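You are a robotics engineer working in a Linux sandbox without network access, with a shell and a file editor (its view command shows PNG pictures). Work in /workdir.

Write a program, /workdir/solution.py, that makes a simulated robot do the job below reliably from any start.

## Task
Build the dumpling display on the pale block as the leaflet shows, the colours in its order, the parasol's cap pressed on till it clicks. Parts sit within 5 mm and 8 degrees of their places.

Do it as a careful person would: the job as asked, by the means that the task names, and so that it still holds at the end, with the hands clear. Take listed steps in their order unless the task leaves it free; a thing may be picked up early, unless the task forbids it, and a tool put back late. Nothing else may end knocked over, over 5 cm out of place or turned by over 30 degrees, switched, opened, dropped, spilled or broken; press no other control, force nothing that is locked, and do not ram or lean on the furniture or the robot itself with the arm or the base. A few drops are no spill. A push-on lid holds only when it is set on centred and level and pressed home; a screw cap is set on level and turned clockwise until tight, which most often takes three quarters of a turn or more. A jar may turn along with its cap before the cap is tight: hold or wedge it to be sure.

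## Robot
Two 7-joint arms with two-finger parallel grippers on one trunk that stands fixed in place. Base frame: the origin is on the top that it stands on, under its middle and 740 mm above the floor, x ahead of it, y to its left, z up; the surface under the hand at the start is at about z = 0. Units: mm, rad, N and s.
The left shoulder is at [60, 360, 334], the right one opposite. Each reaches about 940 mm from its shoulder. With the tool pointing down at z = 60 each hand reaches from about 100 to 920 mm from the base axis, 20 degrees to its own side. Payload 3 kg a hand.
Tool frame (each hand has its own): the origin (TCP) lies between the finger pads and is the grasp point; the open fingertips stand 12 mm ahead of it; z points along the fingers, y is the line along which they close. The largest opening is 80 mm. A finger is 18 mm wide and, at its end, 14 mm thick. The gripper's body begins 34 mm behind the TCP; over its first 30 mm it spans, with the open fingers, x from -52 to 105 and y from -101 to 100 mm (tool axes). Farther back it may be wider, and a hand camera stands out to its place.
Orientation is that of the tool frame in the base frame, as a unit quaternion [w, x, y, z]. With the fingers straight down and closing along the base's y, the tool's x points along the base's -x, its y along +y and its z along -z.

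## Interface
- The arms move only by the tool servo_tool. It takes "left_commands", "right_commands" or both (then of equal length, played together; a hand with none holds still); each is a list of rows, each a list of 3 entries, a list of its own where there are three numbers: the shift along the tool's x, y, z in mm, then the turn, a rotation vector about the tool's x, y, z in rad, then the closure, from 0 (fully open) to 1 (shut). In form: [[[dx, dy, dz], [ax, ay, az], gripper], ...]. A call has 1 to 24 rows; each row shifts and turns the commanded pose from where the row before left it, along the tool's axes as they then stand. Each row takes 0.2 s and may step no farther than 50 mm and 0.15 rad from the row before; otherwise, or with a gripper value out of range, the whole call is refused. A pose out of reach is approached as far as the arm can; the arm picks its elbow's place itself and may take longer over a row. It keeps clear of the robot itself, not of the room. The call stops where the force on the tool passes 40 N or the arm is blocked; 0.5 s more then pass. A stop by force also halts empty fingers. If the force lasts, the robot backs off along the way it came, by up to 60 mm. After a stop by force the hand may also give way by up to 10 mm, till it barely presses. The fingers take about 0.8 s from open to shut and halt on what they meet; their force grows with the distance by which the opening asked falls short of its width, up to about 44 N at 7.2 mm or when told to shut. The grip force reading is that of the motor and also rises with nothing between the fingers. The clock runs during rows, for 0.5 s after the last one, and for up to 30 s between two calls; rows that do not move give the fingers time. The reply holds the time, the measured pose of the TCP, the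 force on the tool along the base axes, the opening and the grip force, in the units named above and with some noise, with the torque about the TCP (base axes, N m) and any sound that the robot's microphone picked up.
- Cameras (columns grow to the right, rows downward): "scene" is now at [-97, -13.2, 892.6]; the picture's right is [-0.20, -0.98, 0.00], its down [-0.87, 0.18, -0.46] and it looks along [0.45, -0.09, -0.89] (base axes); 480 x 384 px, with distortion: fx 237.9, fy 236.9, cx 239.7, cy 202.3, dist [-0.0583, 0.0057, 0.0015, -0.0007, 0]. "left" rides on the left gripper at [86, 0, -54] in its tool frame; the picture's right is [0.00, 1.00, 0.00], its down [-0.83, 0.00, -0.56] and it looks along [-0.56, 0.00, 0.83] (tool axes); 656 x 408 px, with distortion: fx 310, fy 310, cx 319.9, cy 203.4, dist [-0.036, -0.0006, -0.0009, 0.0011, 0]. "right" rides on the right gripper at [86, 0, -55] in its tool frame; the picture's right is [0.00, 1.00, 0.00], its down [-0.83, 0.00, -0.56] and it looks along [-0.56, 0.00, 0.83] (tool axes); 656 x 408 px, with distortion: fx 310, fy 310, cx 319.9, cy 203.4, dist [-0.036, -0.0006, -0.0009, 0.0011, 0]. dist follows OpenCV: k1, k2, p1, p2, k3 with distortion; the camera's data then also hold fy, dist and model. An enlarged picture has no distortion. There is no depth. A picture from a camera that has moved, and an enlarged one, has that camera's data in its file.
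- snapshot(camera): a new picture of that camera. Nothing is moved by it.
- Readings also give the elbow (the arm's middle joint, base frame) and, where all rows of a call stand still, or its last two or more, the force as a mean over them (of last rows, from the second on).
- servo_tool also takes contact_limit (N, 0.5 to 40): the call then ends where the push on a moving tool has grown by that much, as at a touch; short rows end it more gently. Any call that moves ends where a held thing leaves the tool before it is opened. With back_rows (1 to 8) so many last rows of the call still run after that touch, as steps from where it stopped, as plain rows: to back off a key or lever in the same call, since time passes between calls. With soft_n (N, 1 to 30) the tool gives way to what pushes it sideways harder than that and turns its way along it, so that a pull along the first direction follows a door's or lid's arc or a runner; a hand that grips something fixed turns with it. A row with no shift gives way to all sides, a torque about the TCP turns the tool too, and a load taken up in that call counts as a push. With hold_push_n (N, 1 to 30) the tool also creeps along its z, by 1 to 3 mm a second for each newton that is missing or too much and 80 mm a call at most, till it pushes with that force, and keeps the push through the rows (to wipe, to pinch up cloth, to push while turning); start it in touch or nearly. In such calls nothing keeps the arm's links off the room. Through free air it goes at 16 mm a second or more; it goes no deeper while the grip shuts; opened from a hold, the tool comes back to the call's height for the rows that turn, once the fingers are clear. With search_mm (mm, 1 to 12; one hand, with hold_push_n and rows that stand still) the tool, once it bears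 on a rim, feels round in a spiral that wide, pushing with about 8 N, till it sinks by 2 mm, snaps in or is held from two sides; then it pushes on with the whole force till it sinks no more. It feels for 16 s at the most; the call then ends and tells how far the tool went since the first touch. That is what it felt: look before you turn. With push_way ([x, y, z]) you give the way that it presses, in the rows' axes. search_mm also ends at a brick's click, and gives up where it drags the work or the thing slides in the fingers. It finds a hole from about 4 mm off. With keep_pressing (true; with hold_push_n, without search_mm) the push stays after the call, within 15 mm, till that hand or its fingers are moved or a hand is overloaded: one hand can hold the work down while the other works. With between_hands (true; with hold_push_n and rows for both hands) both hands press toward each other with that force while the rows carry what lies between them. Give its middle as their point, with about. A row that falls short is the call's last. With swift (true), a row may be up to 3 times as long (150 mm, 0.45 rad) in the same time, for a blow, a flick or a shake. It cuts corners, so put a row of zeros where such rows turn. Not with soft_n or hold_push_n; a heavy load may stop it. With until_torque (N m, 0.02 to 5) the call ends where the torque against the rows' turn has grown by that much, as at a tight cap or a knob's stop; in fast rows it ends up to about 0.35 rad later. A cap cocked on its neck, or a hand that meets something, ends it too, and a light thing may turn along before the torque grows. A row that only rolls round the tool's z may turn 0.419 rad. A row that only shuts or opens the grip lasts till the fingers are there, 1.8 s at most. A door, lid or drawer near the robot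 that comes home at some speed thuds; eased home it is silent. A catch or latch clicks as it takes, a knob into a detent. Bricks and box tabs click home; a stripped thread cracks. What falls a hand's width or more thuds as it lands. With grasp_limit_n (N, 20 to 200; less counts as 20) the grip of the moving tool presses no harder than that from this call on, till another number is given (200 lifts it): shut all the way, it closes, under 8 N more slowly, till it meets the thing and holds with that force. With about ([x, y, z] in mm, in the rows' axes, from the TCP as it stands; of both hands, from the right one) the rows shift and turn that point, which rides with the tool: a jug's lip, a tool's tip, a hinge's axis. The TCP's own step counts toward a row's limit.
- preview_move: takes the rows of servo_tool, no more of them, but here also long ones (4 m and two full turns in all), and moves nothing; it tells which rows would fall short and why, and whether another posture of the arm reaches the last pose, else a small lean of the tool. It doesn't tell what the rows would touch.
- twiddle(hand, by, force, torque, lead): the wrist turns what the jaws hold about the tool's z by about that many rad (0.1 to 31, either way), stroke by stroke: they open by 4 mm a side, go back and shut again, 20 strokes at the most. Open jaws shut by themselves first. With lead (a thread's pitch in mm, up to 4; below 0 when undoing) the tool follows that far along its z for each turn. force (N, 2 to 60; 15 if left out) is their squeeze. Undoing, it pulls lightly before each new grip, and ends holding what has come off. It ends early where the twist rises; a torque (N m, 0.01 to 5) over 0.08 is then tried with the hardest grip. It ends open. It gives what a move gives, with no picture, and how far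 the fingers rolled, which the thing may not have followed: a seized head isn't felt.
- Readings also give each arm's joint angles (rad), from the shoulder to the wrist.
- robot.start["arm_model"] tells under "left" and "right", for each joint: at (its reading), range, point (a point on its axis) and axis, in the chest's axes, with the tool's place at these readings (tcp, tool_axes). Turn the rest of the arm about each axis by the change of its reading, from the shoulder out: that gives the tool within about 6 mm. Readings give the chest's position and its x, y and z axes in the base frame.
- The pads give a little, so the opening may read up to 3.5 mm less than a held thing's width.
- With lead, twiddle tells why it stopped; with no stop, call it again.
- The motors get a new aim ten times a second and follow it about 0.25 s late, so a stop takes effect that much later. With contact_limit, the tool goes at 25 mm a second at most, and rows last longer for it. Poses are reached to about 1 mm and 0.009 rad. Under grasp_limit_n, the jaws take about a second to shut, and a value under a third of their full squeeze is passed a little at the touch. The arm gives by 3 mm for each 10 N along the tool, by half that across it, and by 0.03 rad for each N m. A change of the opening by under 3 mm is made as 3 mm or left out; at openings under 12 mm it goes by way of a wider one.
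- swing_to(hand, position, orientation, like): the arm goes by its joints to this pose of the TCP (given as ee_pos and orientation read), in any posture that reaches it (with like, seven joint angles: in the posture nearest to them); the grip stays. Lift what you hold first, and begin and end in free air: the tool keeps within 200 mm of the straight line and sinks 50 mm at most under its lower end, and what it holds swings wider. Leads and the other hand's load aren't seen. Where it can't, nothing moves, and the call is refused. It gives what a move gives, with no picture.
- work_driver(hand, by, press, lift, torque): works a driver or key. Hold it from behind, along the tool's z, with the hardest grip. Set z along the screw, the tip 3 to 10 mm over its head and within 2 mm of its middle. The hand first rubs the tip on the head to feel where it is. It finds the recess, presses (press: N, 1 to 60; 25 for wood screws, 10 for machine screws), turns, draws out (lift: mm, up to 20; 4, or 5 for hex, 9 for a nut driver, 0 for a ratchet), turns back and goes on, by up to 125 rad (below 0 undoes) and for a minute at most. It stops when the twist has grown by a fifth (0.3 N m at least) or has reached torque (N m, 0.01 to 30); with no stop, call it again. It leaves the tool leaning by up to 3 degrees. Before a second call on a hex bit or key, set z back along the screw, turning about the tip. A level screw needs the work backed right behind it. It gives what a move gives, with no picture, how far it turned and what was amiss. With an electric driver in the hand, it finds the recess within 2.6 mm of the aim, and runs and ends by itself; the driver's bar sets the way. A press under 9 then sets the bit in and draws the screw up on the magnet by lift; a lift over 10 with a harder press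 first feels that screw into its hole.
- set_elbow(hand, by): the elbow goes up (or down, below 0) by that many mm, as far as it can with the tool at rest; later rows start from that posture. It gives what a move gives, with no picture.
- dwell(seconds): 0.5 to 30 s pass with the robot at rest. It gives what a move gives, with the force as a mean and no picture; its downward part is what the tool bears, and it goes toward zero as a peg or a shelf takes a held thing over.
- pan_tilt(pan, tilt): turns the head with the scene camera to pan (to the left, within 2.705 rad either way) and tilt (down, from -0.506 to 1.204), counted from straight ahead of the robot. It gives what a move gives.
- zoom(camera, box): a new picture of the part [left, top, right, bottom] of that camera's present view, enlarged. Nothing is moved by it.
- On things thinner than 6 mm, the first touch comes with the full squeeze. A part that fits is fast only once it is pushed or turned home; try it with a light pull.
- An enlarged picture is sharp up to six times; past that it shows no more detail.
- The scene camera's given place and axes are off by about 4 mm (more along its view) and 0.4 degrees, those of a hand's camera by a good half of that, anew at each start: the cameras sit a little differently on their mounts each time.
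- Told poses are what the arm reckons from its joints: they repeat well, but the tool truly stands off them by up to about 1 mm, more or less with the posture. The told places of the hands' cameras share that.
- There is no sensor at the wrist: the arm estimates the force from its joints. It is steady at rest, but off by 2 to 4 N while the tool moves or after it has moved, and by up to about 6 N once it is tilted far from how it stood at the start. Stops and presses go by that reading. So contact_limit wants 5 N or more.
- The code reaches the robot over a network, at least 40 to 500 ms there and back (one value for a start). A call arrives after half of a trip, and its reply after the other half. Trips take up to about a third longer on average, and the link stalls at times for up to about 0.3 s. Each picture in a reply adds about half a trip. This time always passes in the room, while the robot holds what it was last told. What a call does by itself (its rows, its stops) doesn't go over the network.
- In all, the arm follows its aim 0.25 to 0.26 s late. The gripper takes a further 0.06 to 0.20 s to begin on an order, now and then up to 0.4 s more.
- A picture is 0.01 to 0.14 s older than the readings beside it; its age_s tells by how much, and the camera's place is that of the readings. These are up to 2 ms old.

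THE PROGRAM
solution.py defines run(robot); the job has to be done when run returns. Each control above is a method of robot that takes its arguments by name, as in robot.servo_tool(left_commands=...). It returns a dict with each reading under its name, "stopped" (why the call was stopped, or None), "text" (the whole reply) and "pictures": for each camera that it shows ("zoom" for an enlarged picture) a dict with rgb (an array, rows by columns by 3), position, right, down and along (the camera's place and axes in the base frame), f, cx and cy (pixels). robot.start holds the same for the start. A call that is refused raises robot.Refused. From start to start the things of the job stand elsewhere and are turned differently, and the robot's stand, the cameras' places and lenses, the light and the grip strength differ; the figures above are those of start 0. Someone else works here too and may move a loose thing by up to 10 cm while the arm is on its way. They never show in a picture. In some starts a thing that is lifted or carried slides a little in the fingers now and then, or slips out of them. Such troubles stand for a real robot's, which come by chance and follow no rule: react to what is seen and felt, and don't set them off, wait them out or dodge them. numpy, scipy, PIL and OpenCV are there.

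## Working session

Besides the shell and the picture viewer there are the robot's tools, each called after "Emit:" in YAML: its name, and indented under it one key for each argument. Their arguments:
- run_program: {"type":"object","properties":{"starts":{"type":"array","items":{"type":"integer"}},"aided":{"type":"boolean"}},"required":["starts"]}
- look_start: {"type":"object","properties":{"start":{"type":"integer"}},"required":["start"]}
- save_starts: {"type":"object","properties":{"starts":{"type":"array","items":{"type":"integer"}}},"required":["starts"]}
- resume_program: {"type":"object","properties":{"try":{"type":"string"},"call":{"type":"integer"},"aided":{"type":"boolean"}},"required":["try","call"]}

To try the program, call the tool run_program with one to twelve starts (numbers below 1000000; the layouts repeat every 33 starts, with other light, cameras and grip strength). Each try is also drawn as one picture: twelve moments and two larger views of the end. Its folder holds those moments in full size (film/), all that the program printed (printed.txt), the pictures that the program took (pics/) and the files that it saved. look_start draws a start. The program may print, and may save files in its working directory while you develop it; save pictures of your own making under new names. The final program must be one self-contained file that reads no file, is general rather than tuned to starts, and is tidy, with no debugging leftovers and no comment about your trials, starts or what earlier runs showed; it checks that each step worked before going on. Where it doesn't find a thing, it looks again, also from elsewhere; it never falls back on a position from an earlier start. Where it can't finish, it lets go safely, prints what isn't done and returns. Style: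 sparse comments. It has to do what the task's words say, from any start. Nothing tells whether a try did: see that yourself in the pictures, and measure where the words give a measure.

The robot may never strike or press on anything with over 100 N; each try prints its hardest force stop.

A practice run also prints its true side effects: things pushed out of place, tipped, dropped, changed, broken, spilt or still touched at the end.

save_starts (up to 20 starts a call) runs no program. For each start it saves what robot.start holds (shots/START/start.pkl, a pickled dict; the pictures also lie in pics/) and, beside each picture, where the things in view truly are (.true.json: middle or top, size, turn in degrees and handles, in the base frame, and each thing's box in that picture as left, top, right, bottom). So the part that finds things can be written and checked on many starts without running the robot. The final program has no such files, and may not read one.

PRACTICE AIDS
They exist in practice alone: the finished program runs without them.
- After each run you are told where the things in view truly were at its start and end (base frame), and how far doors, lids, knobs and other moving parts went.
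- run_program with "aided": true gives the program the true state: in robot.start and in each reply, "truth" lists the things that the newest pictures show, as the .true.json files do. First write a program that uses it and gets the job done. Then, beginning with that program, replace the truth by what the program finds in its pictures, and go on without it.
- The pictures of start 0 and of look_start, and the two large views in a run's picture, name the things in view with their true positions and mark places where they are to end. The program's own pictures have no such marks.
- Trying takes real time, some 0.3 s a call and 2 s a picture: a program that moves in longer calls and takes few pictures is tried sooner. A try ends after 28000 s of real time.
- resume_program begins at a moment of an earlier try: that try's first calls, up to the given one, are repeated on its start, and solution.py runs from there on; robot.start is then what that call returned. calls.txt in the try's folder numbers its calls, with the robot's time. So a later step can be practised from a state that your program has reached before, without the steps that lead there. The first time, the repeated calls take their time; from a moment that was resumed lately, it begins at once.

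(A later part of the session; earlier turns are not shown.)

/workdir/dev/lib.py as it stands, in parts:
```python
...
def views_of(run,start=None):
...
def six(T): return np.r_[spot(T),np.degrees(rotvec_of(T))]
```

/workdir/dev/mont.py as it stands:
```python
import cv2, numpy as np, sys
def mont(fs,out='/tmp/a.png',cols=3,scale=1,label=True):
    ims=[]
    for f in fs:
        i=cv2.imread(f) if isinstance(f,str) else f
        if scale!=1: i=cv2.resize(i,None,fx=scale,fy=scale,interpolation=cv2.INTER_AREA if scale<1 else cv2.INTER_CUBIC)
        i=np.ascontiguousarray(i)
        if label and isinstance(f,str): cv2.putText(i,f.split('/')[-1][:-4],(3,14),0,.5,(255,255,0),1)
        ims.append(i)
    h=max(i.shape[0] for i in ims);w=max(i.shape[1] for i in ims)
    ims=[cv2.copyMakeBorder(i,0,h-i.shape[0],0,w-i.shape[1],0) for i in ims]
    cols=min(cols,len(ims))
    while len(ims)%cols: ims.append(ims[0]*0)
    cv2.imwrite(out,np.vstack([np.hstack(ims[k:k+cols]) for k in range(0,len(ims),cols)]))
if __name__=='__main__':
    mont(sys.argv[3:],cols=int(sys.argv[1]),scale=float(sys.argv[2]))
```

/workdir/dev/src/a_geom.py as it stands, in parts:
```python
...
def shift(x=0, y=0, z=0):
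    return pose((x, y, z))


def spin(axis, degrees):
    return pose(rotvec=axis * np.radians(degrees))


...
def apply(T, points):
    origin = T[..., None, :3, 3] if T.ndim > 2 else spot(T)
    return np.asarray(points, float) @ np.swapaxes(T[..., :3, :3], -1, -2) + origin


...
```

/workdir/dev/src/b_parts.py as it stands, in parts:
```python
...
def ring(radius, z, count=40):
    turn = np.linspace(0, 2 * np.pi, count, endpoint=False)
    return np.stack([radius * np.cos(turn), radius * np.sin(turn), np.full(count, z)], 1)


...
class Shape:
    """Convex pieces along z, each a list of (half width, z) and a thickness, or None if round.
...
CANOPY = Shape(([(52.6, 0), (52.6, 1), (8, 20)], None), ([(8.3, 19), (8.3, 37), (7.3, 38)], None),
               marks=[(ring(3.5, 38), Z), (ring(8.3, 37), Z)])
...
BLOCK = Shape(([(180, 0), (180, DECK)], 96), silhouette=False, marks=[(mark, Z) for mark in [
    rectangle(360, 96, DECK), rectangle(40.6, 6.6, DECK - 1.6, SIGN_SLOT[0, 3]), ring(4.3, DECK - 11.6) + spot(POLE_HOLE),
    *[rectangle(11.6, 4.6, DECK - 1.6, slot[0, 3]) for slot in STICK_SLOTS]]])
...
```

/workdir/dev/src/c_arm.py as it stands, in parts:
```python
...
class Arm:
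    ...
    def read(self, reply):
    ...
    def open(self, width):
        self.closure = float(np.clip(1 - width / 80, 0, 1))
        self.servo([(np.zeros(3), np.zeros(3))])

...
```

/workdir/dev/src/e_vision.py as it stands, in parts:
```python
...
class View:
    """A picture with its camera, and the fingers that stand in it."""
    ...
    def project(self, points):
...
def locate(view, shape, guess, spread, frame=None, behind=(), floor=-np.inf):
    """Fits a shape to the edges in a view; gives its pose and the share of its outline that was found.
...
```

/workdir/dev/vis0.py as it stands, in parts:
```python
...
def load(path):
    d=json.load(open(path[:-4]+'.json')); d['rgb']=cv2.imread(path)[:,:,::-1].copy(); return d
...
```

View /tmp/a.png

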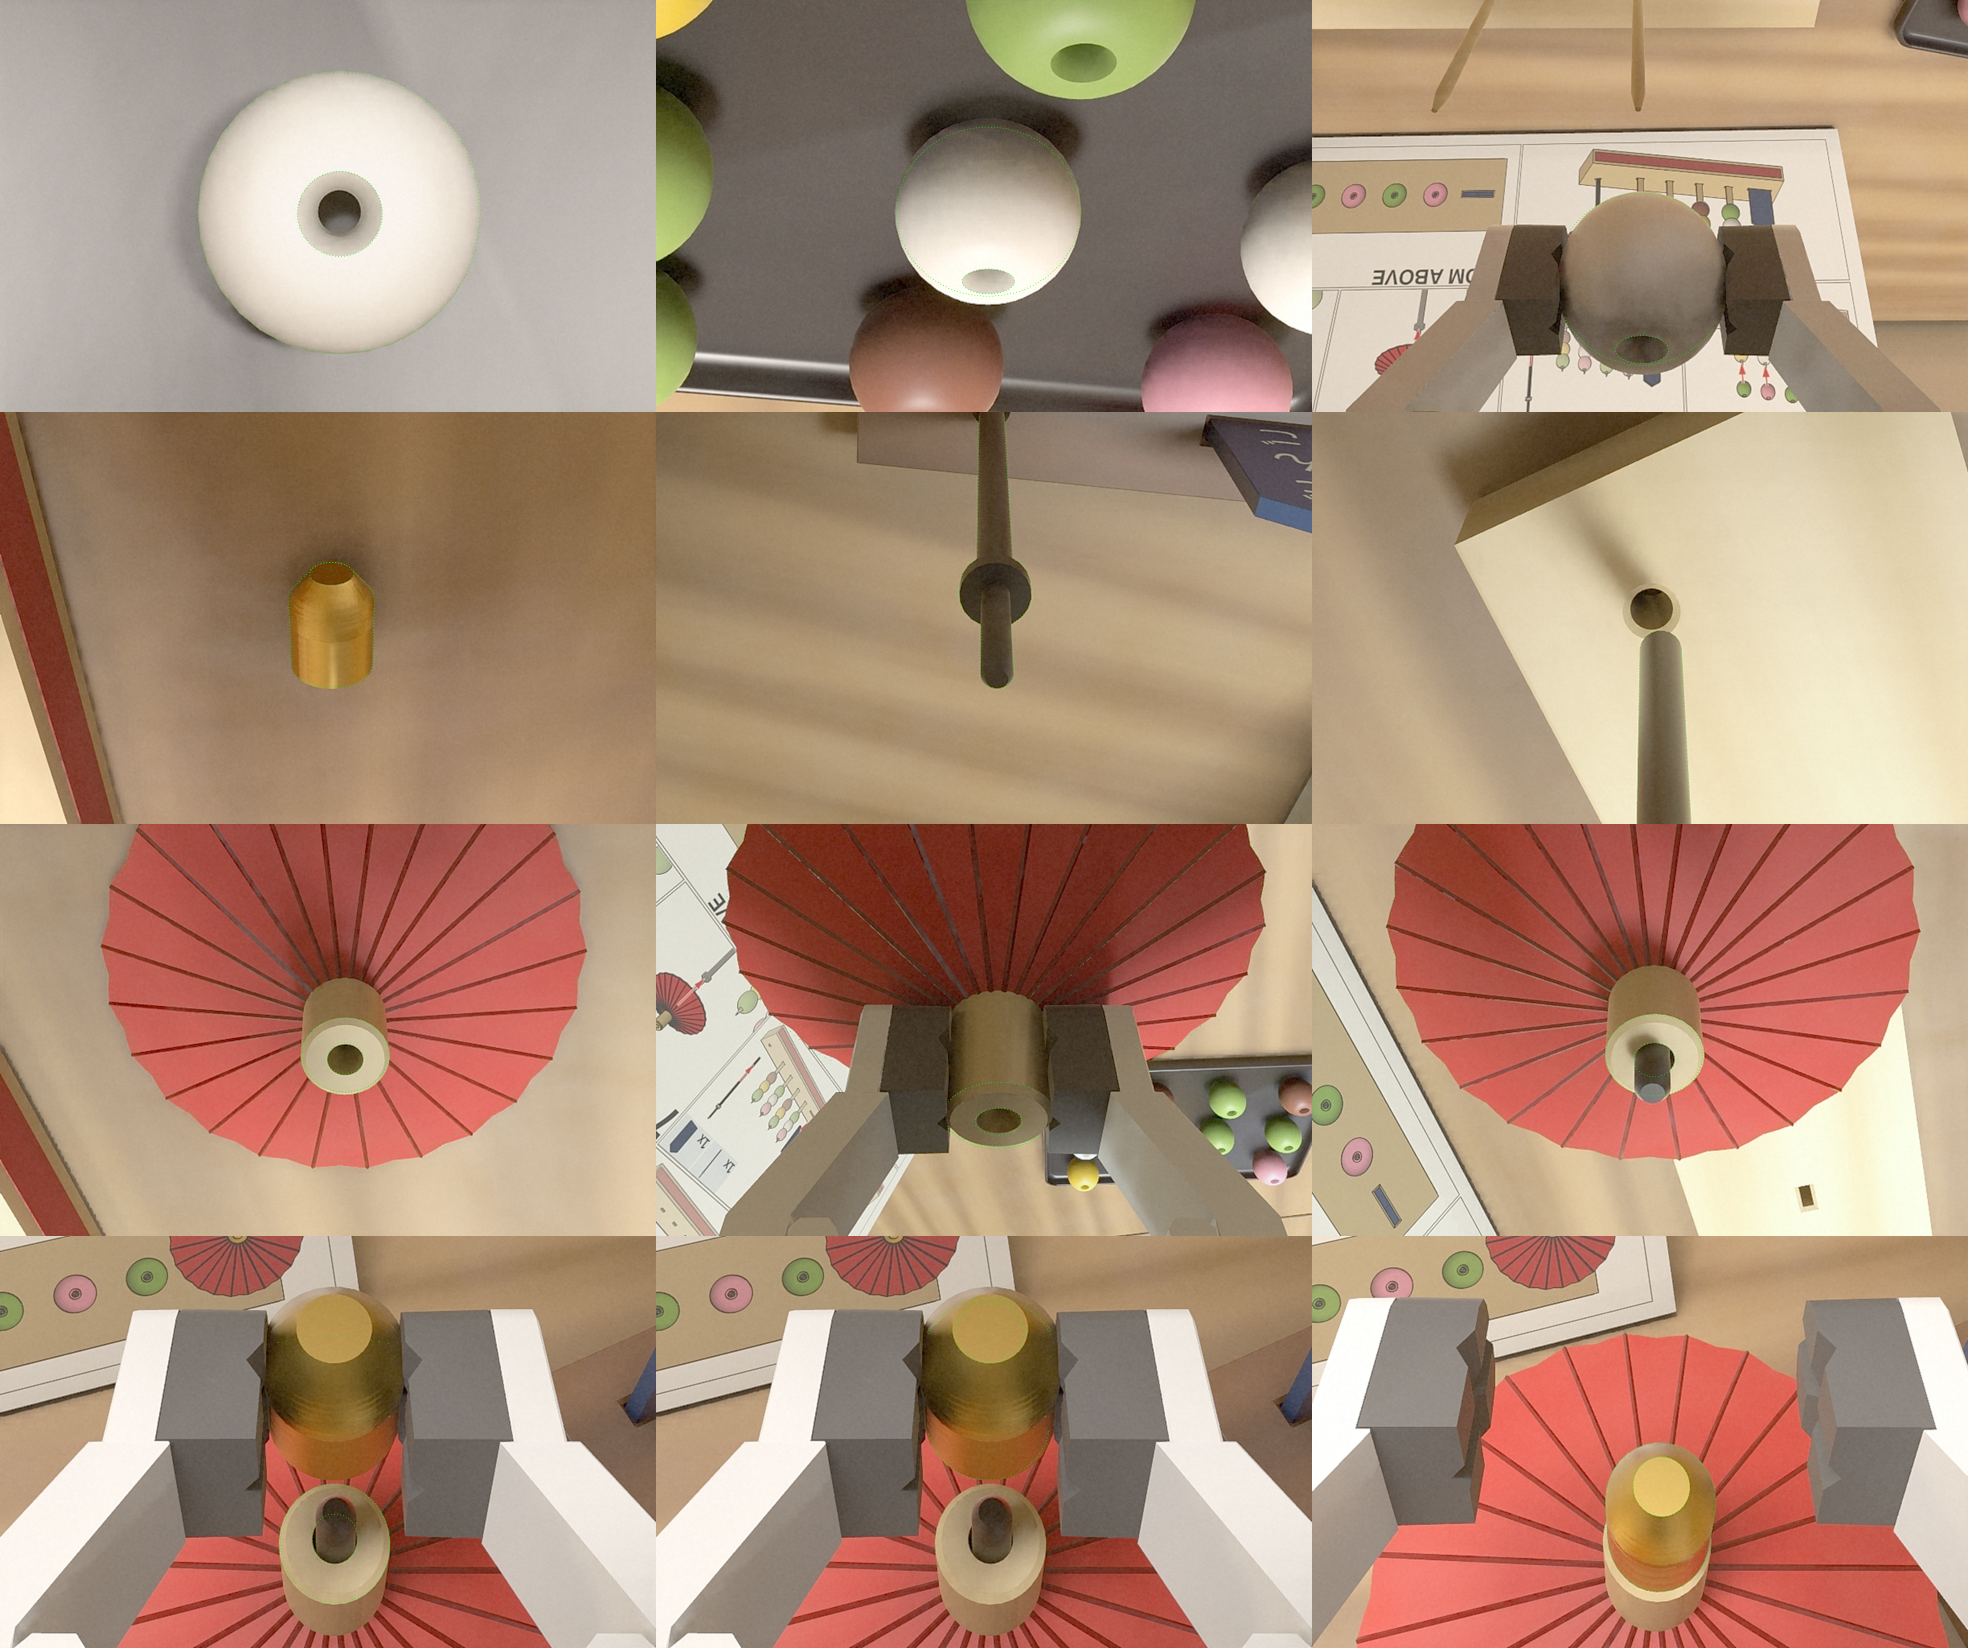

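```bash
cd /workdir; cat > /tmp/v.py <<'E'
exec(open('dev/lib.py').read())
get,V,arms,log=views_of(12); g2,V2,a2,log2=views_of(13)
M=pickle.load(open('/tmp/mount3.pkl','rb'))
for k in arms: a2[k].mount=arms[k].mount=M[k]
def old(run,i):
    l=pickle.load(open(f'runs/{run}_start3/log.pkl','rb'))[i]; a=arms[l['side']]; a.read(l['r']); return View(l['pic'],a)
A=old('009',15); B=get(86); C=get(131); D=old('009',13)
for a,b in ((15.8,15.8),(15.8,15.4),(15.8,15),(16,16),(16,15.4)):
    t=np.arcsin(13.5/b)
    sh=Shape(([(a*np.cos(t),13.5+b*np.sin(t)) for t in np.linspace(-t,t,13)],None),marks=[(ring(4.4,27),Z)])
    o=[locate(A,sh,shift(354,257,4),(3,3,1,0,0,0)),locate(D,sh,shift(354,257,4),(3,3,.5,0,0,0))]+[locate(v,sh,v.tool@shift(z=17.5)@spin(Y,180),(2,1,2,.01,.05,0),v.tool) for v in (B,C)]
    print(a,b,[round(x[1],2) for x in o],six(o[0][0])[:3],six(o[1][0])[:3],six(inv(B.tool)@o[2][0]@spin(Y,180)),six(inv(C.tool)@o[3][0]@spin(Y,180)))
for r in (51.6,52,52.3,52.6):
  for h in (0,1):
    sh=Shape(([(r,h),(8,20)],None),([(8.3,19),(8.3,37),(7.3,38)],None),marks=CANOPY.marks)
    o=[locate(v,sh,shift(230,-71),(3,3,.3,0,0,0)) for v in (g2(46),g2(47),old('009',7),old('009',10))]
    v=g2(55); o.append(locate(v,sh,v.tool@shift(z=33.4)@spin(Y,180),(2,1,2,.01,.03,0),v.tool))
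    print(r,h,[round(x[1],2) for x in o],[six(x[0])[:2] for x in o[:4]],six(inv(v.tool)@o[4][0]@spin(Y,180)))
# slot positions
block=shift(360,-95)@spin(Z,-90)
for i in (0,2,4,6,8):
    v=old('007',i); Bk,s=locate(v,Shape(BLOCK.pieces[0],marks=BLOCK.marks[:1],silhouette=False),block,(2,2,1,.004,.004,.004)); z=old('007',i+1)
    print([six(inv(Bk)@locate(z,Shape(BLOCK.pieces[0],marks=[m],silhouette=False),Bk,(1,1,0,0,0,0))[0])[:2] for m in BLOCK.marks[1:]])
E
python3 /tmp/v.py
```

```text
15.8 15.8 [np.float64(0.91), np.float64(0.84), np.float64(0.86), np.float64(0.86)] [354.64 257.67   5.16] [355.25 257.73   4.32] [-0.48  0.93 16.31 -0.41  0.41  0.  ] [ 0.28  0.46 18.33 -0.4   0.65  0.  ]
15.8 15.4 [np.float64(0.66), np.float64(0.82), np.float64(0.74), np.float64(0.75)] [354.62 257.84   5.28] [355.25 257.73   4.34] [-0.35  0.92 16.09 -0.31 -0.08  0.  ] [ 0.39  0.44 18.12 -0.26  0.19  0.  ]
15.8 15 [np.float64(0.5), np.float64(0.81), np.float64(0.58), np.float64(0.59)] [354.64 257.63   5.16] [355.25 257.73   4.34] [ 0.28  0.93 15.91 -0.28  0.47  0.  ] [ 1.23  0.35 17.87 -0.21  0.91  0.  ]
16 16 [np.float64(0.9), np.float64(0.86), np.float64(0.81), np.float64(0.84)] [354.65 256.94   4.74] [355.25 257.74   3.82] [-0.76  0.95 16.55 -0.47  0.71  0.  ] [-0.08  0.44 18.63 -0.31  0.98  0.  ]
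16 15.4 [np.float64(0.62), np.float64(0.85), np.float64(0.73), np.float64(0.72)] [354.66 254.57   3.56] [355.26 257.74   3.84] [-0.85  0.96 16.35 -0.4  -0.12  0.  ] [-0.02  0.45 18.36 -0.28  0.22  0.  ]
51.6 0 [np.float64(0.34), np.float64(0.31), np.float64(0.64), np.float64(0.38), np.float64(0.48)] [array([229.72, -68.75]), array([229.58, -68.89]), array([230.73, -73.02]), array([229.23, -70.05])] [ 0.62  1.59 31.11 -0.91 -1.07  0.  ]
51.6 1 [np.float64(0.33), np.float64(0.32), np.float64(0.67), np.float64(0.32), np.float64(0.5)] [array([229.75, -68.84]), array([229.14, -68.82]), array([230.68, -72.43]), array([229.09, -70.06])] [ 1.14  1.28 30.99 -0.49 -0.71  0.  ]
52 0 [np.float64(0.36), np.float64(0.31), np.float64(0.6), np.float64(0.4), np.float64(0.48)] [array([229.53, -69.29]), array([229.69, -68.81]), array([231.19, -74.  ]), array([229.16, -69.98])] [-0.06  1.44 31.36 -0.57 -1.49 -0.  ]
52 1 [np.float64(0.4), np.float64(0.31), np.float64(0.72), np.float64(0.34), np.float64(0.49)] [array([229.57, -68.92]), array([229.14, -68.71]), array([230.79, -72.74]), array([229.23, -69.91])] [ 0.26  0.72 31.16  0.29 -1.39 -0.  ]
52.3 0 [np.float64(0.42), np.float64(0.32), np.float64(0.62), np.float64(0.41), np.float64(0.5)] [array([229.68, -69.02]), array([229.65, -68.87]), array([231.34, -74.36]), array([229.45, -69.79])] [-0.4   1.35 31.6  -0.59 -1.34 -0.  ]
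52.3 1 [np.float64(0.55), np.float64(0.32), np.float64(0.75), np.float64(0.41), np.float64(0.54)] [array([229.64, -68.95]), array([229.7 , -68.86]), array([230.83, -72.98]), array([229.38, -69.39])] [ 0.12  0.74 31.3   0.34 -1.39 -0.  ]
52.6 0 [np.float64(0.53), np.float64(0.34), np.float64(0.64), np.float64(0.4), np.float64(0.52)] [array([229.71, -68.62]), array([229.13, -68.86]), array([231.44, -74.63]), array([229.35, -69.49])] [-0.72  1.27 31.82 -0.53 -1.28 -0.  ]
52.6 1 [np.float64(0.67), np.float64(0.32), np.float64(0.78), np.float64(0.55), np.float64(0.57)] [array([229.68, -68.89]), array([229.67, -68.9 ]), array([230.84, -73.13]), array([229.14, -69.28])] [-0.15  0.73 31.5   0.31 -1.3  -0.  ]
[array([-0.,  0.]), array([-0.,  0.]), array([-0.71,  1.21]), array([-0.66,  1.07]), array([-0.7 ,  1.08]), array([-0.63,  1.11])]
[array([0., 0.]), array([0., 0.]), array([-0.25,  0.42]), array([-0.22,  0.48]), array([-0.19,  0.48]), array([-0.2 ,  0.51])]
[array([ 0., -0.]), array([ 0., -0.]), array([-0.46,  0.06]), array([-0.41,  0.03]), array([-0.35,  0.02]), array([ 0., -0.])]
[array([-0., -0.]), array([-0., -0.]), array([-0., -0.]), array([-0.2 ,  0.25]), array([-0.24,  0.38]), array([-0.23,  0.47])]
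[array([0., 0.]), array([0., 0.]), array([0., 0.]), array([0.56, 0.2 ]), array([0.55, 0.18]), array([0., 0.])]
```

```bash
cd /workdir; cat > /tmp/v.py <<'E'
exec(open('dev/lib.py').read())
get,V,arms,log=views_of(12); g2,V2,a2,log2=views_of(13)
T=shift(601,-83)@spin(Z,1)
d=pickle.load(open(f'shots/3/start.pkl','rb'))
vs=[View(d['pictures']['scene']),g2(70),get(23)]
ims=[]
for v in vs:
    im=cv2.resize(v.rgb[:,:,::-1],None,fx=1.5,fy=1.5)
    for xt,c in ((0,(0,255,0)),(45,(255,0,0)),(96,(0,0,255))):
        P=np.array([[-96.5,-210,0],[-96.5,210,0],[xt,210,265],[xt,-210,265]]); P=np.vstack([np.linspace(a,b,20) for a,b in zip(P,np.roll(P,-1,0))])
        cv2.polylines(im,[(v.project(apply(T,P))*1.5).astype(np.int32)],True,c)
    ims.append(im)
mont(ims,cols=3,scale=.7)
E
python3 /tmp/v.py
```

```text
(no output)
```

View /tmp/a.png

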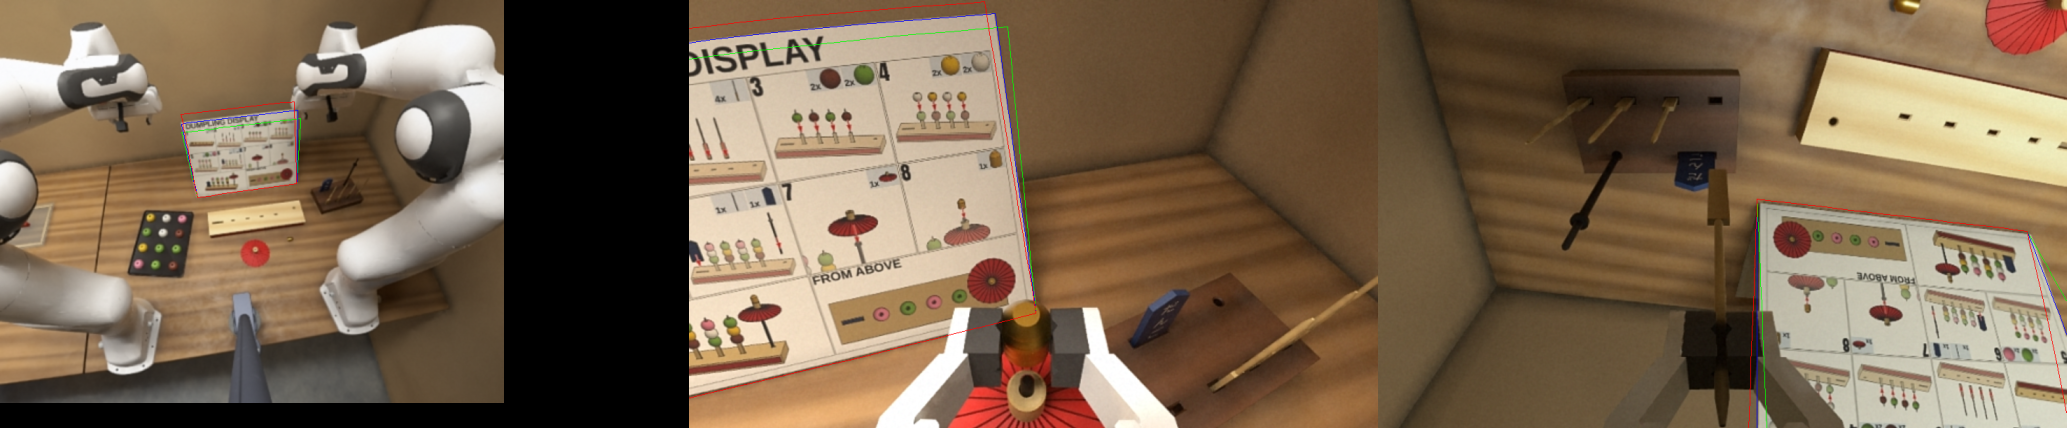

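```bash
cd /workdir; ls; ls dev dev/src; wc -l dev/src/*; cat dev/src/a_geom.py dev/src/b_parts.py
```

```text
dev
pics
runs
shots
solution.py
start0
dev:
base0.py
fake.py
lib.py
mont.py
probe1.py
probe2.py
rec.py
src
t1.py
t2.py
t3.py
vis0.py

dev/src:
a_geom.py
b_parts.py
c_arm.py
d_plan.py
e_vision.py
f_find.py
  115 dev/src/a_geom.py
   74 dev/src/b_parts.py
  137 dev/src/c_arm.py
   98 dev/src/d_plan.py
  216 dev/src/e_vision.py
   59 dev/src/f_find.py
  699 total
"""Builds the dumpling display: sticks, dumplings, sign, pole, canopy and cap.

Lengths are in mm. Poses are 4 x 4 matrices in the base frame unless named otherwise.
"""
import itertools

import cv2
import numpy as np
from numpy.linalg import inv, norm
from scipy.optimize import linear_sum_assignment
from scipy.sparse.csgraph import dijkstra
from scipy.spatial.distance import cdist
from scipy.spatial.transform import Rotation

X, Y, Z = np.eye(3)


class Trouble(Exception):
    """A step did not work."""


# ---------------------------------------------------------------- geometry

def unit(v):
    return v / np.maximum(norm(v, axis=-1, keepdims=True), 1e-9)


def pose(position=(0, 0, 0), rotvec=(0, 0, 0)):
    position, rotvec = np.broadcast_arrays(np.array(position, float), np.array(rotvec, float))
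    T = np.zeros(position.shape[:-1] + (4, 4))
    T[..., :3, :3] = Rotation.from_rotvec(rotvec.copy()).as_matrix()
    T[..., :3, 3] = position
    T[..., 3, 3] = 1
    return T


def shift(x=0, y=0, z=0):
    return pose((x, y, z))


def spin(axis, degrees):
    return pose(rotvec=axis * np.radians(degrees))


def spot(T):
    return T[..., :3, 3]


def rotvec_of(T):
    return Rotation.from_matrix(T[..., :3, :3]).as_rotvec()


def heading(T):
    return np.degrees(np.arctan2(T[1, 0], T[0, 0]))


def angle(a, b):
    return np.degrees(np.arccos(np.clip((unit(a) * unit(b)).sum(-1), -1, 1)))


def apply(T, points):
    origin = T[..., None, :3, 3] if T.ndim > 2 else spot(T)
    return np.asarray(points, float) @ np.swapaxes(T[..., :3, :3], -1, -2) + origin


def blend(A, B, share):
    step = inv(A) @ B
    return A @ pose(np.multiply.outer(share, spot(step)), np.multiply.outer(share, rotvec_of(step)))


def tool_pose(position, yaw=0, lean=0):
    """Fingers down, camera toward the robot; a lean above 0 lowers the camera."""
    return pose(position) @ spin(Z, yaw) @ spin(Y, 180 - lean)


def box(T, width, depth, low, high):
    return T @ shift(z=(low + high) / 2), np.array([width, depth, high - low]) / 2


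def drum(T, radius, low, high):
    return T @ shift(z=(low + high) / 2), np.array([radius, (high - low) / 2])


def balls(low, high, radius):
    """Balls (x, y, z, radius) that fill a box."""
    axes = [np.linspace(a + radius, b - radius, int(np.ceil((b - a - 2 * radius) / (1.5 * radius))) + 1)
            for a, b in zip(low, high)]
    return np.array([[*centre, radius] for centre in itertools.product(*axes)])


def carry(T, spheres):
    centres = apply(T, spheres[:, :3])
    return np.concatenate([centres, np.broadcast_to(spheres[:, 3:], centres.shape[:-1] + (1,))], -1)


ROOMY = 30.0


def clearance(spheres, solids):
    """The least gap, up to ROOMY, between each set of spheres and the boxes and drums."""
    flat = spheres.reshape(-1, 4)
    centres, radii = flat[:, :3].T.copy(), flat[:, 3].copy()
    least = np.full(len(flat), ROOMY)
    for T, half in solids:
        top = T[2, 3] + (np.abs(T[2, :3]) @ half[[0, -2, -1]])
        near = np.flatnonzero(centres[2] - radii < top + ROOMY)
        d = np.abs(T[:3, :3].T @ (centres[:, near] - T[:3, 3:]))
        if len(half) == 2:
            d = np.stack([np.hypot(d[0], d[1]), d[2]])
        d -= half[:, None]
        gap = np.sqrt((np.maximum(d, 0) ** 2).sum(0)) + np.minimum(d.max(0), 0) - radii[near]
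        least[near] = np.minimum(least[near], gap)
    return least.reshape(spheres.shape[:-1]).min(-1)


# ---------------------------------------------------------------- the kit

def ring(radius, z, count=40):
    turn = np.linspace(0, 2 * np.pi, count, endpoint=False)
    return np.stack([radius * np.cos(turn), radius * np.sin(turn), np.full(count, z)], 1)


def rectangle(width, depth, z, x=0):
    return np.array([[-1, -1, 0], [1, -1, 0], [1, 1, 0], [-1, 1, 0]]) * [width / 2, depth / 2, 0] + [x, 0, z]


class Shape:
    """Convex pieces along z, each a list of (half width, z) and a thickness, or None if round.

    Marks are flat outlines on the surface, each with the way that it faces.
    """

    def __init__(self, *pieces, marks=(), silhouette=True):
        self.pieces, self.marks, self.silhouette = pieces, marks, silhouette
        self.length = max(profile[-1][1] for profile, _ in pieces)
        self.corners = [np.vstack([ring(r, z) if depth is None else rectangle(2 * r, depth, z) for r, z in profile])
                        for profile, depth in pieces]

    def layers(self, height=np.inf):
        for profile, depth in self.pieces:
            r, z = np.transpose(profile)
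            cuts = np.linspace(z[0], z[-1], int(max(abs(r[-1] - r[0]) / 11, (z[-1] - z[0]) / height)) + 2)
            for low, high in zip(cuts, cuts[1:]):
                yield np.interp(np.linspace(low, high, 9), z, r).max(), depth, low, high

    def solids(self, T):
        return [drum(T, r, low, high) if depth is None else box(T, 2 * r, depth, low, high)
                for r, depth, low, high in self.layers()]

    def spheres(self):
        points = np.vstack([ring(r, low, int(r / 3) + 3) if depth is None else rectangle(2 * r, depth, low)
                            for r, depth, low, _ in self.layers(20)])
        return np.hstack([points, np.ones((len(points), 1))])

    def topped(self, other, heights):
        """This shape with the other one threaded on at these heights."""
        return Shape(*self.pieces, *[([(r, z + height) for r, z in profile], depth)
                                     for height in heights for profile, depth in other.pieces],
                     marks=[(mark + Z * height, facing) for height in heights[-1:] for mark, facing in other.marks])


DECK = 32
STICK_SLOTS = [shift(x, 0, 10) for x in (-88, -33, 22, 77)]
SIGN_SLOT = shift(-144.4, 0, 18)
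POLE_HOLE = shift(151, 18, 10)
RACK_STICKS = [shift(x, -30, 10) for x in (-65.5, -20.3, 25, 70)]
RACK_SIGN = shift(-45, 32, 18)
RACK_POLE = shift(47, 32, 10)
SHOULDER, COLLAR, HUB_FOOT, CAP_SEAT, TRAY_FLOOR = 57.5, 152, 16, 174.5, 4
ROWS = [("green", "brown", "green", "brown"), ("white", "yellow", "white", "yellow"), ("pink", "green", "pink", "green")]

STICK = Shape(([(5.5, 0), (5.5, 58)], 4), ([(2, 58), (2, 143), (.8, 150)], None))
DUMPLING = Shape(([(15.9 * np.cos(t), 13.5 + 15.9 * np.sin(t)) for t in np.linspace(-1.014, 1.014, 13)], None),
                 marks=[(ring(4.4, 27), Z), (ring(4.4, 0), -Z)])
SIGN = Shape(([(20, 0), (20, 78), (.2, 90)], 6))
POLE = Shape(([(3.9, 0), (3.9, 148)], None), ([(7.5, 148), (7.5, COLLAR)], None),
             ([(2.95, COLLAR), (2.95, 182.5), (1.6, 184)], None))
CANOPY = Shape(([(52, 0), (52.8, 1), (8, 20)], None), ([(8.3, 19), (8.3, 37), (7.3, 38)], None),
               marks=[(ring(3.5, 38), Z), (ring(8.3, 37), Z)])
CAP = Shape(([(8, 0), (8, 15), (4, 20)], None), marks=[(ring(4, 20), Z), (ring(4.4, 0), -Z)])
BLOCK = Shape(([(180, 0), (180, DECK)], 96), silhouette=False, marks=[(mark, Z) for mark in [
    rectangle(360, 96, DECK), rectangle(40.6, 6.6, DECK - 1.6, SIGN_SLOT[0, 3]), ring(4.3, DECK - 11.6) + spot(POLE_HOLE),
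    *[rectangle(11.6, 4.6, DECK - 1.6, slot[0, 3]) for slot in STICK_SLOTS]]])
RACK = Shape(([(90, 0), (90, DECK)], 110), marks=[(rectangle(180, 110, DECK), Z)], silhouette=False)
TRAY = Shape(([(97, 0), (99, 12)], 262))
LEAFLET = Shape(([(97, 0), (2, 265)], 420))
FIXTURES = {"block": BLOCK, "leaflet": LEAFLET, "tray": TRAY, "rack": RACK}
```

```bash
cd /workdir; cat dev/src/c_arm.py dev/src/d_plan.py
```

```text
# ---------------------------------------------------------------- arms

HAND = np.vstack([
    balls((-21, -101, -52), (21, 101, -34), 9), balls((-24, -103, -100), (24, 103, -50), 24),
    balls((-52, -18, -88), (-32, 18, -50), 10), balls((-28, -103, -152), (28, 103, -96), 28),
    [[88, 0, -56, 21], [64, 0, -70, 11], [48, 0, -77, 11], [32, 0, -85, 11]],
    [[0, 0, -122, 46], [0, 0, -160, 46]]])
FINGER = np.array([[-2.5, 7, 5, 7], [2.5, 7, 5, 7], [-2.5, 8, -4, 7.5], [2.5, 8, -4, 7.5],
                   [0, 13, -15, 9.5], [0, 17, -27, 10.5]])
HOVER_STEP = 45


def hand_spheres(opening):
    finger = FINGER + [0, opening / 2, 0, 0]
    return np.vstack([HAND, finger, finger * [1, -1, 1, 1]])


class Arm:
    """One arm: its model, its readings and its moves."""

    def __init__(self, robot, side):
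        self.robot, self.side = robot, side
        model = robot.start["arm_model"][side]
        chest = pose(robot.start["chest position"])
        chest[:3, :3] = np.transpose(robot.start["chest axes"])
        self.home = np.array(model["at"])
        self.low, self.high = np.transpose(model["range"])
        self.points = apply(chest, model["point"])
        self.axes = unit(np.array(model["axis"]) @ chest[:3, :3].T)
        self.skews = np.cross(np.eye(3), self.axes[:, None])
        self.tool = chest @ pose(model["tcp"], Rotation.from_matrix(np.transpose(model["tool_axes"])).as_rotvec())
        self.shoulder = self.points[1]
        self.bodies = self.link_spheres()
        self.mount = np.zeros(6)
        self.closure = 0.0
        self.held = self.in_hand = None
        self.read(robot.start)

    def link_spheres(self):
        p, a = self.points, self.axes
        forearm = a[4] * ((p[4] - p[3]) @ a[4])
        across = [-1, 0, 1]
        spheres = {
            0: [[*(p[1] - Z * down), 60] for down in (60, 110, 160)] + [[*(p[1] + a[1] * 68 * s), 60] for s in across],
            2: [[*(p[1] + (p[2] - p[1]) * s), 62] for s in (.3, .5, .7, .85)]
            + [[*(p[3] + a[3] * 55 * s), 60] for s in across],
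            4: [[*(p[4] - forearm * s), 60] for s in (.85, .7, .55, .4)]
            + [[*(p[4] - forearm * s + a[5] * 70 * t), 56] for s in (0, .2) for t in across],
            5: [[*(p[6] + unit(p[6] - spot(self.tool)) * up), 48] for up in (75, 105, 140)]}
        return {link: np.array(rows) for link, rows in spheres.items()}

    def links(self, q):
        turn = (q - self.home)[..., None, None]
        R = np.eye(3) + np.sin(turn) * self.skews + (1 - np.cos(turn)) * (self.skews @ self.skews)
        T = np.zeros(q.shape + (4, 4))
        T[..., :3, :3] = R
        T[..., :3, 3] = self.points - (R @ self.points[..., None])[..., 0]
        T[..., 3, 3] = 1
        for j in range(1, 7):
            T[..., j, :, :] = T[..., j - 1, :, :] @ T[..., j, :, :]
        return T

    def tcp(self, q):
        return self.links(q)[..., 6, :, :] @ self.tool

    def spheres(self, q, links=(0, 2, 4, 5)):
        T = self.links(q)
        return np.concatenate([carry(T[..., j, :, :], self.bodies[j]) for j in links], -2)

    def solve(self, goals, q, steps):
        """Least joint motion from the postures q to the goals; also tells which got there."""
        for _ in range(steps):
            T = self.links(q)
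            tool = T[:, 6] @ self.tool
            axes = (T[..., :3, :3] @ self.axes[..., None])[..., 0]
            points = (T[..., :3, :3] @ self.points[..., None])[..., 0] + spot(T)
            J = np.concatenate([np.cross(axes, spot(tool)[:, None] - points) / 300, axes], -1)
            error = np.hstack([(spot(goals) - spot(tool)) / 300, rotvec_of(goals @ inv(tool))])
            step = (J @ np.linalg.solve(J.transpose(0, 2, 1) @ J + 1e-3 * np.eye(6), error[..., None]))[..., 0]
            q = np.clip(q + step / np.maximum(1, 2 * np.abs(step).max(1, keepdims=True)), self.low, self.high)
        return q, norm(error, axis=1) < 3e-3

    def slack(self, q):
        return np.minimum(q - self.low, self.high - q).min(-1)

    def seeds(self, goals):
        """Postures to solve from: elbow up or swung to a side, wrist turned various ways."""
        wrist = spot(goals) - 200 * goals[:, :3, 2] - self.shoulder
        bearing = np.arctan2(wrist[:, 1], wrist[:, 0]) * np.sign(self.axes[0, 2])
        styles = [[0, 0, 0, 2.2, 0, 1, roll] for roll in (-2.4, -.8, .8)]
        styles += [[s * .6, .3, -s * .6, 2.2, s * t, 1.2, roll] for s in (-1, 1) for t in (-1, 1) for roll in (-2, .4)]
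        return np.array(styles) + bearing[:, None, None] * np.eye(7)[0]

    def read(self, reply):
        w, x, y, z = reply[self.side + "_orientation"]
        self.pose = pose(reply[self.side + "_ee_pos"], Rotation.from_quat([x, y, z, w]).as_rotvec())
        self.q = np.array(reply[self.side + "_joint angles"])
        self.width = reply[self.side + "_gripper_width"]
        self.force = np.array(reply[self.side + "_contact_force"])
        self.reply = reply
        return reply

    def servo(self, rows, **options):
        rows = [[list(map(float, step)), list(map(float, turn)), self.closure] for step, turn in rows]
        return self.read(self.robot.servo_tool(**{self.side + "_commands": rows}, **options))

    def slide(self, *goals, step=HOVER_STEP, **options):
        """Goes straight through the goals; tells whether it was stopped on the way."""
        path = [self.pose]
        for goal in goals:
            way = inv(path[-1]) @ goal
            count = int(max(norm(spot(way)) / step, norm(rotvec_of(way)) / .13)) + 1
            path += list(blend(path[-1], goal, np.arange(1, count + 1) / count))
        steps = inv(path[:-1]) @ np.array(path[1:])
        rows = list(zip(spot(steps), rotvec_of(steps)))
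        return any(self.servo(rows[i:i + 24], **options)["stopped"] for i in range(0, len(rows), 24))

    def settle(self, goal, point=(0, 0, 0), within=.3):
        """Brings a point of the tool frame level over where the goal has it."""
        self.slide(goal, step=25)
        for _ in range(4):
            miss = (apply(goal, point) - apply(self.pose, point)) * [1, 1, 0]
            if norm(miss) < within:
                break
            self.slide(pose(miss * .8) @ self.pose)

    def open(self, width):
        self.closure = float(np.clip(1 - width / 80, 0, 1))
        self.servo([(np.zeros(3), np.zeros(3))])

    def swing(self, goal, q):
        x, y, z, w = Rotation.from_matrix(goal[:3, :3]).as_quat().tolist()
        reply = self.robot.swing_to(hand=self.side, position=spot(goal).tolist(),
                                    orientation=[w, x, y, z], like=q.tolist())
        return self.read(reply)["stopped"]


# ---------------------------------------------------------------- planning

NO_LOAD = np.zeros((0, 4))


def crowding(gap):
    return 12 * (1 - np.clip(gap, 0, ROOMY) / ROOMY) ** 6 + np.where(gap > 0, 0, np.inf)


def robot_clearance(arm, q, hand, solids, other):
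    """Gaps at the postures q: of the arm to the room, and of arm and hand to the robot."""
    links = arm.spheres(q, (2, 4, 5))
    outer = np.concatenate([arm.spheres(q, (4, 5)), carry(arm.tcp(q), hand)], 1)
    own = arm.spheres(q, (0,))
    to_own = norm(outer[:, :, None, :3] - own[:, None, :, :3], axis=-1) - outer[:, :, None, 3] - own[:, None, :, 3]
    moving = np.concatenate([links, outer], 1)
    to_other = cdist(moving[..., :3].reshape(-1, 3), other[:, :3]) - other[:, 3]
    to_other = to_other.min(1).reshape(moving.shape[:2]) - moving[..., 3]
    return np.min([clearance(links, solids), to_own.min((1, 2)) - 8, to_other.min(1) - 15], 0)


def rate(arm, routes, hand, solids, other, bias=0):
    """Cost of each straight route of the tool, and the posture for its outer end.

    A route lists tool poses from the work outward. Only promising routes are solved for.
    """
    cost = np.full(len(routes), np.inf)
    postures = np.zeros((len(routes), 7))
    rough = crowding(clearance(carry(routes, hand), solids).min(1)) + bias
    order = [i for i in np.argsort(rough) if np.isfinite(rough[i])]
    for batch in (order[i:i + 60] for i in range(0, len(order), 60)):
        if rough[batch[0]] > cost.min() + 2:
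            break
        seeds = arm.seeds(routes[batch, 0])
        owner = np.repeat(batch, seeds.shape[1])
        q = seeds.reshape(-1, 7)
        worst = np.zeros(len(q))
        for k in range(routes.shape[1]):
            before = q
            q, reached = arm.solve(routes[owner, k], q, 6 if k else 16)
            keep = reached & (arm.slack(q) > .09) & (q[:, 3] > .8) & ((k == 0) | (norm(q - before, axis=1) < .7))
            q, owner, worst = q[keep], owner[keep], worst[keep]
            if not len(q):
                break
            strain = 4 * np.maximum(0, 1 - arm.slack(q) / .3) ** 2 + 3 * np.maximum(0, 1.3 - q[:, 3])
            worst = np.maximum(worst, crowding(robot_clearance(arm, q, hand, solids, other)) + strain)
        total = rough[owner] + worst + .3 * np.abs(q - arm.q).max(1) + .5 * np.abs(q[:, 2]) + .2 * np.abs(q[:, 4])
        for i in np.argsort(-total):
            cost[owner[i]], postures[owner[i]] = total[i], q[i]
    return cost, postures


def swing_is_clear(arm, a, b, hand, solids, other):
    q = np.linspace(a, b, int(np.abs(b - a).sum() * 25) + 3)
    tool = arm.tcp(q)
    path = spot(tool)
    gap = np.minimum(clearance(carry(tool, hand), solids), robot_clearance(arm, q, hand, solids, other))
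    run = np.r_[0, np.cumsum(norm(np.diff(path, axis=0), axis=1))]
    need = np.minimum(20, np.minimum(gap[0] + .08 * run, gap[-1] + .08 * (run[-1] - run)) - 1)
    bulge = norm(path - np.linspace(path[0], path[-1], len(q)), axis=1).max()
    return (gap >= need).all() and bulge < 170 and path[:, 2].min() > min(path[0, 2], path[-1, 2]) - 40


def find_way(arm, goal, hand, solids, other):
    """Postures to swing through, so as to reach the posture goal without touching anything."""
    ends = np.array([arm.q, goal])
    stops = []
    for up, inward in itertools.product((50, 110, 190, 280), (0, 1)):
        poses = shift(z=up) @ arm.tcp(ends)
        poses[:, :2, 3] += inward * unit([400, 0] - poses[:, :2, 3]) * up / 2
        q, reached = arm.solve(poses, ends, 12)
        stops += list(q[reached])
    for share, height, reach in itertools.product((.25, .5, .75), (320, 450, 580), (330, 450)):
        q = (ends[0] + share * (ends[1] - ends[0]))[None]
        middle = arm.tcp(q)
        middle[0, :3, 3] = arm.shoulder * [1, 1, 0] + unit((spot(middle[0]) - arm.shoulder) * [1, 1, 0]) * reach + Z * height
        q, reached = arm.solve(middle, q, 12)
        stops += list(q[reached])
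    nodes = np.array([*ends, *[q for q in stops if arm.slack(q) > .06]])
    places = spot(arm.tcp(nodes))
    length = cdist(nodes, nodes, "chebyshev") + cdist(places, places) / 1000 + .4
    clear = set()
    while True:
        _, previous = dijkstra(np.where(np.isfinite(length), length, 0), indices=0, return_predecessors=True)
        if previous[1] < 0:
            raise Trouble(f"no free way for the {arm.side} arm")
        way = [1]
        while way[0]:
            way.insert(0, previous[way[0]])
        for leg in zip(way, way[1:]):
            if leg not in clear and not swing_is_clear(arm, *nodes[list(leg)], hand, solids, other):
                length[leg] = np.inf
                break
            clear.add(leg)
        else:
            return nodes[way[1:]]
```

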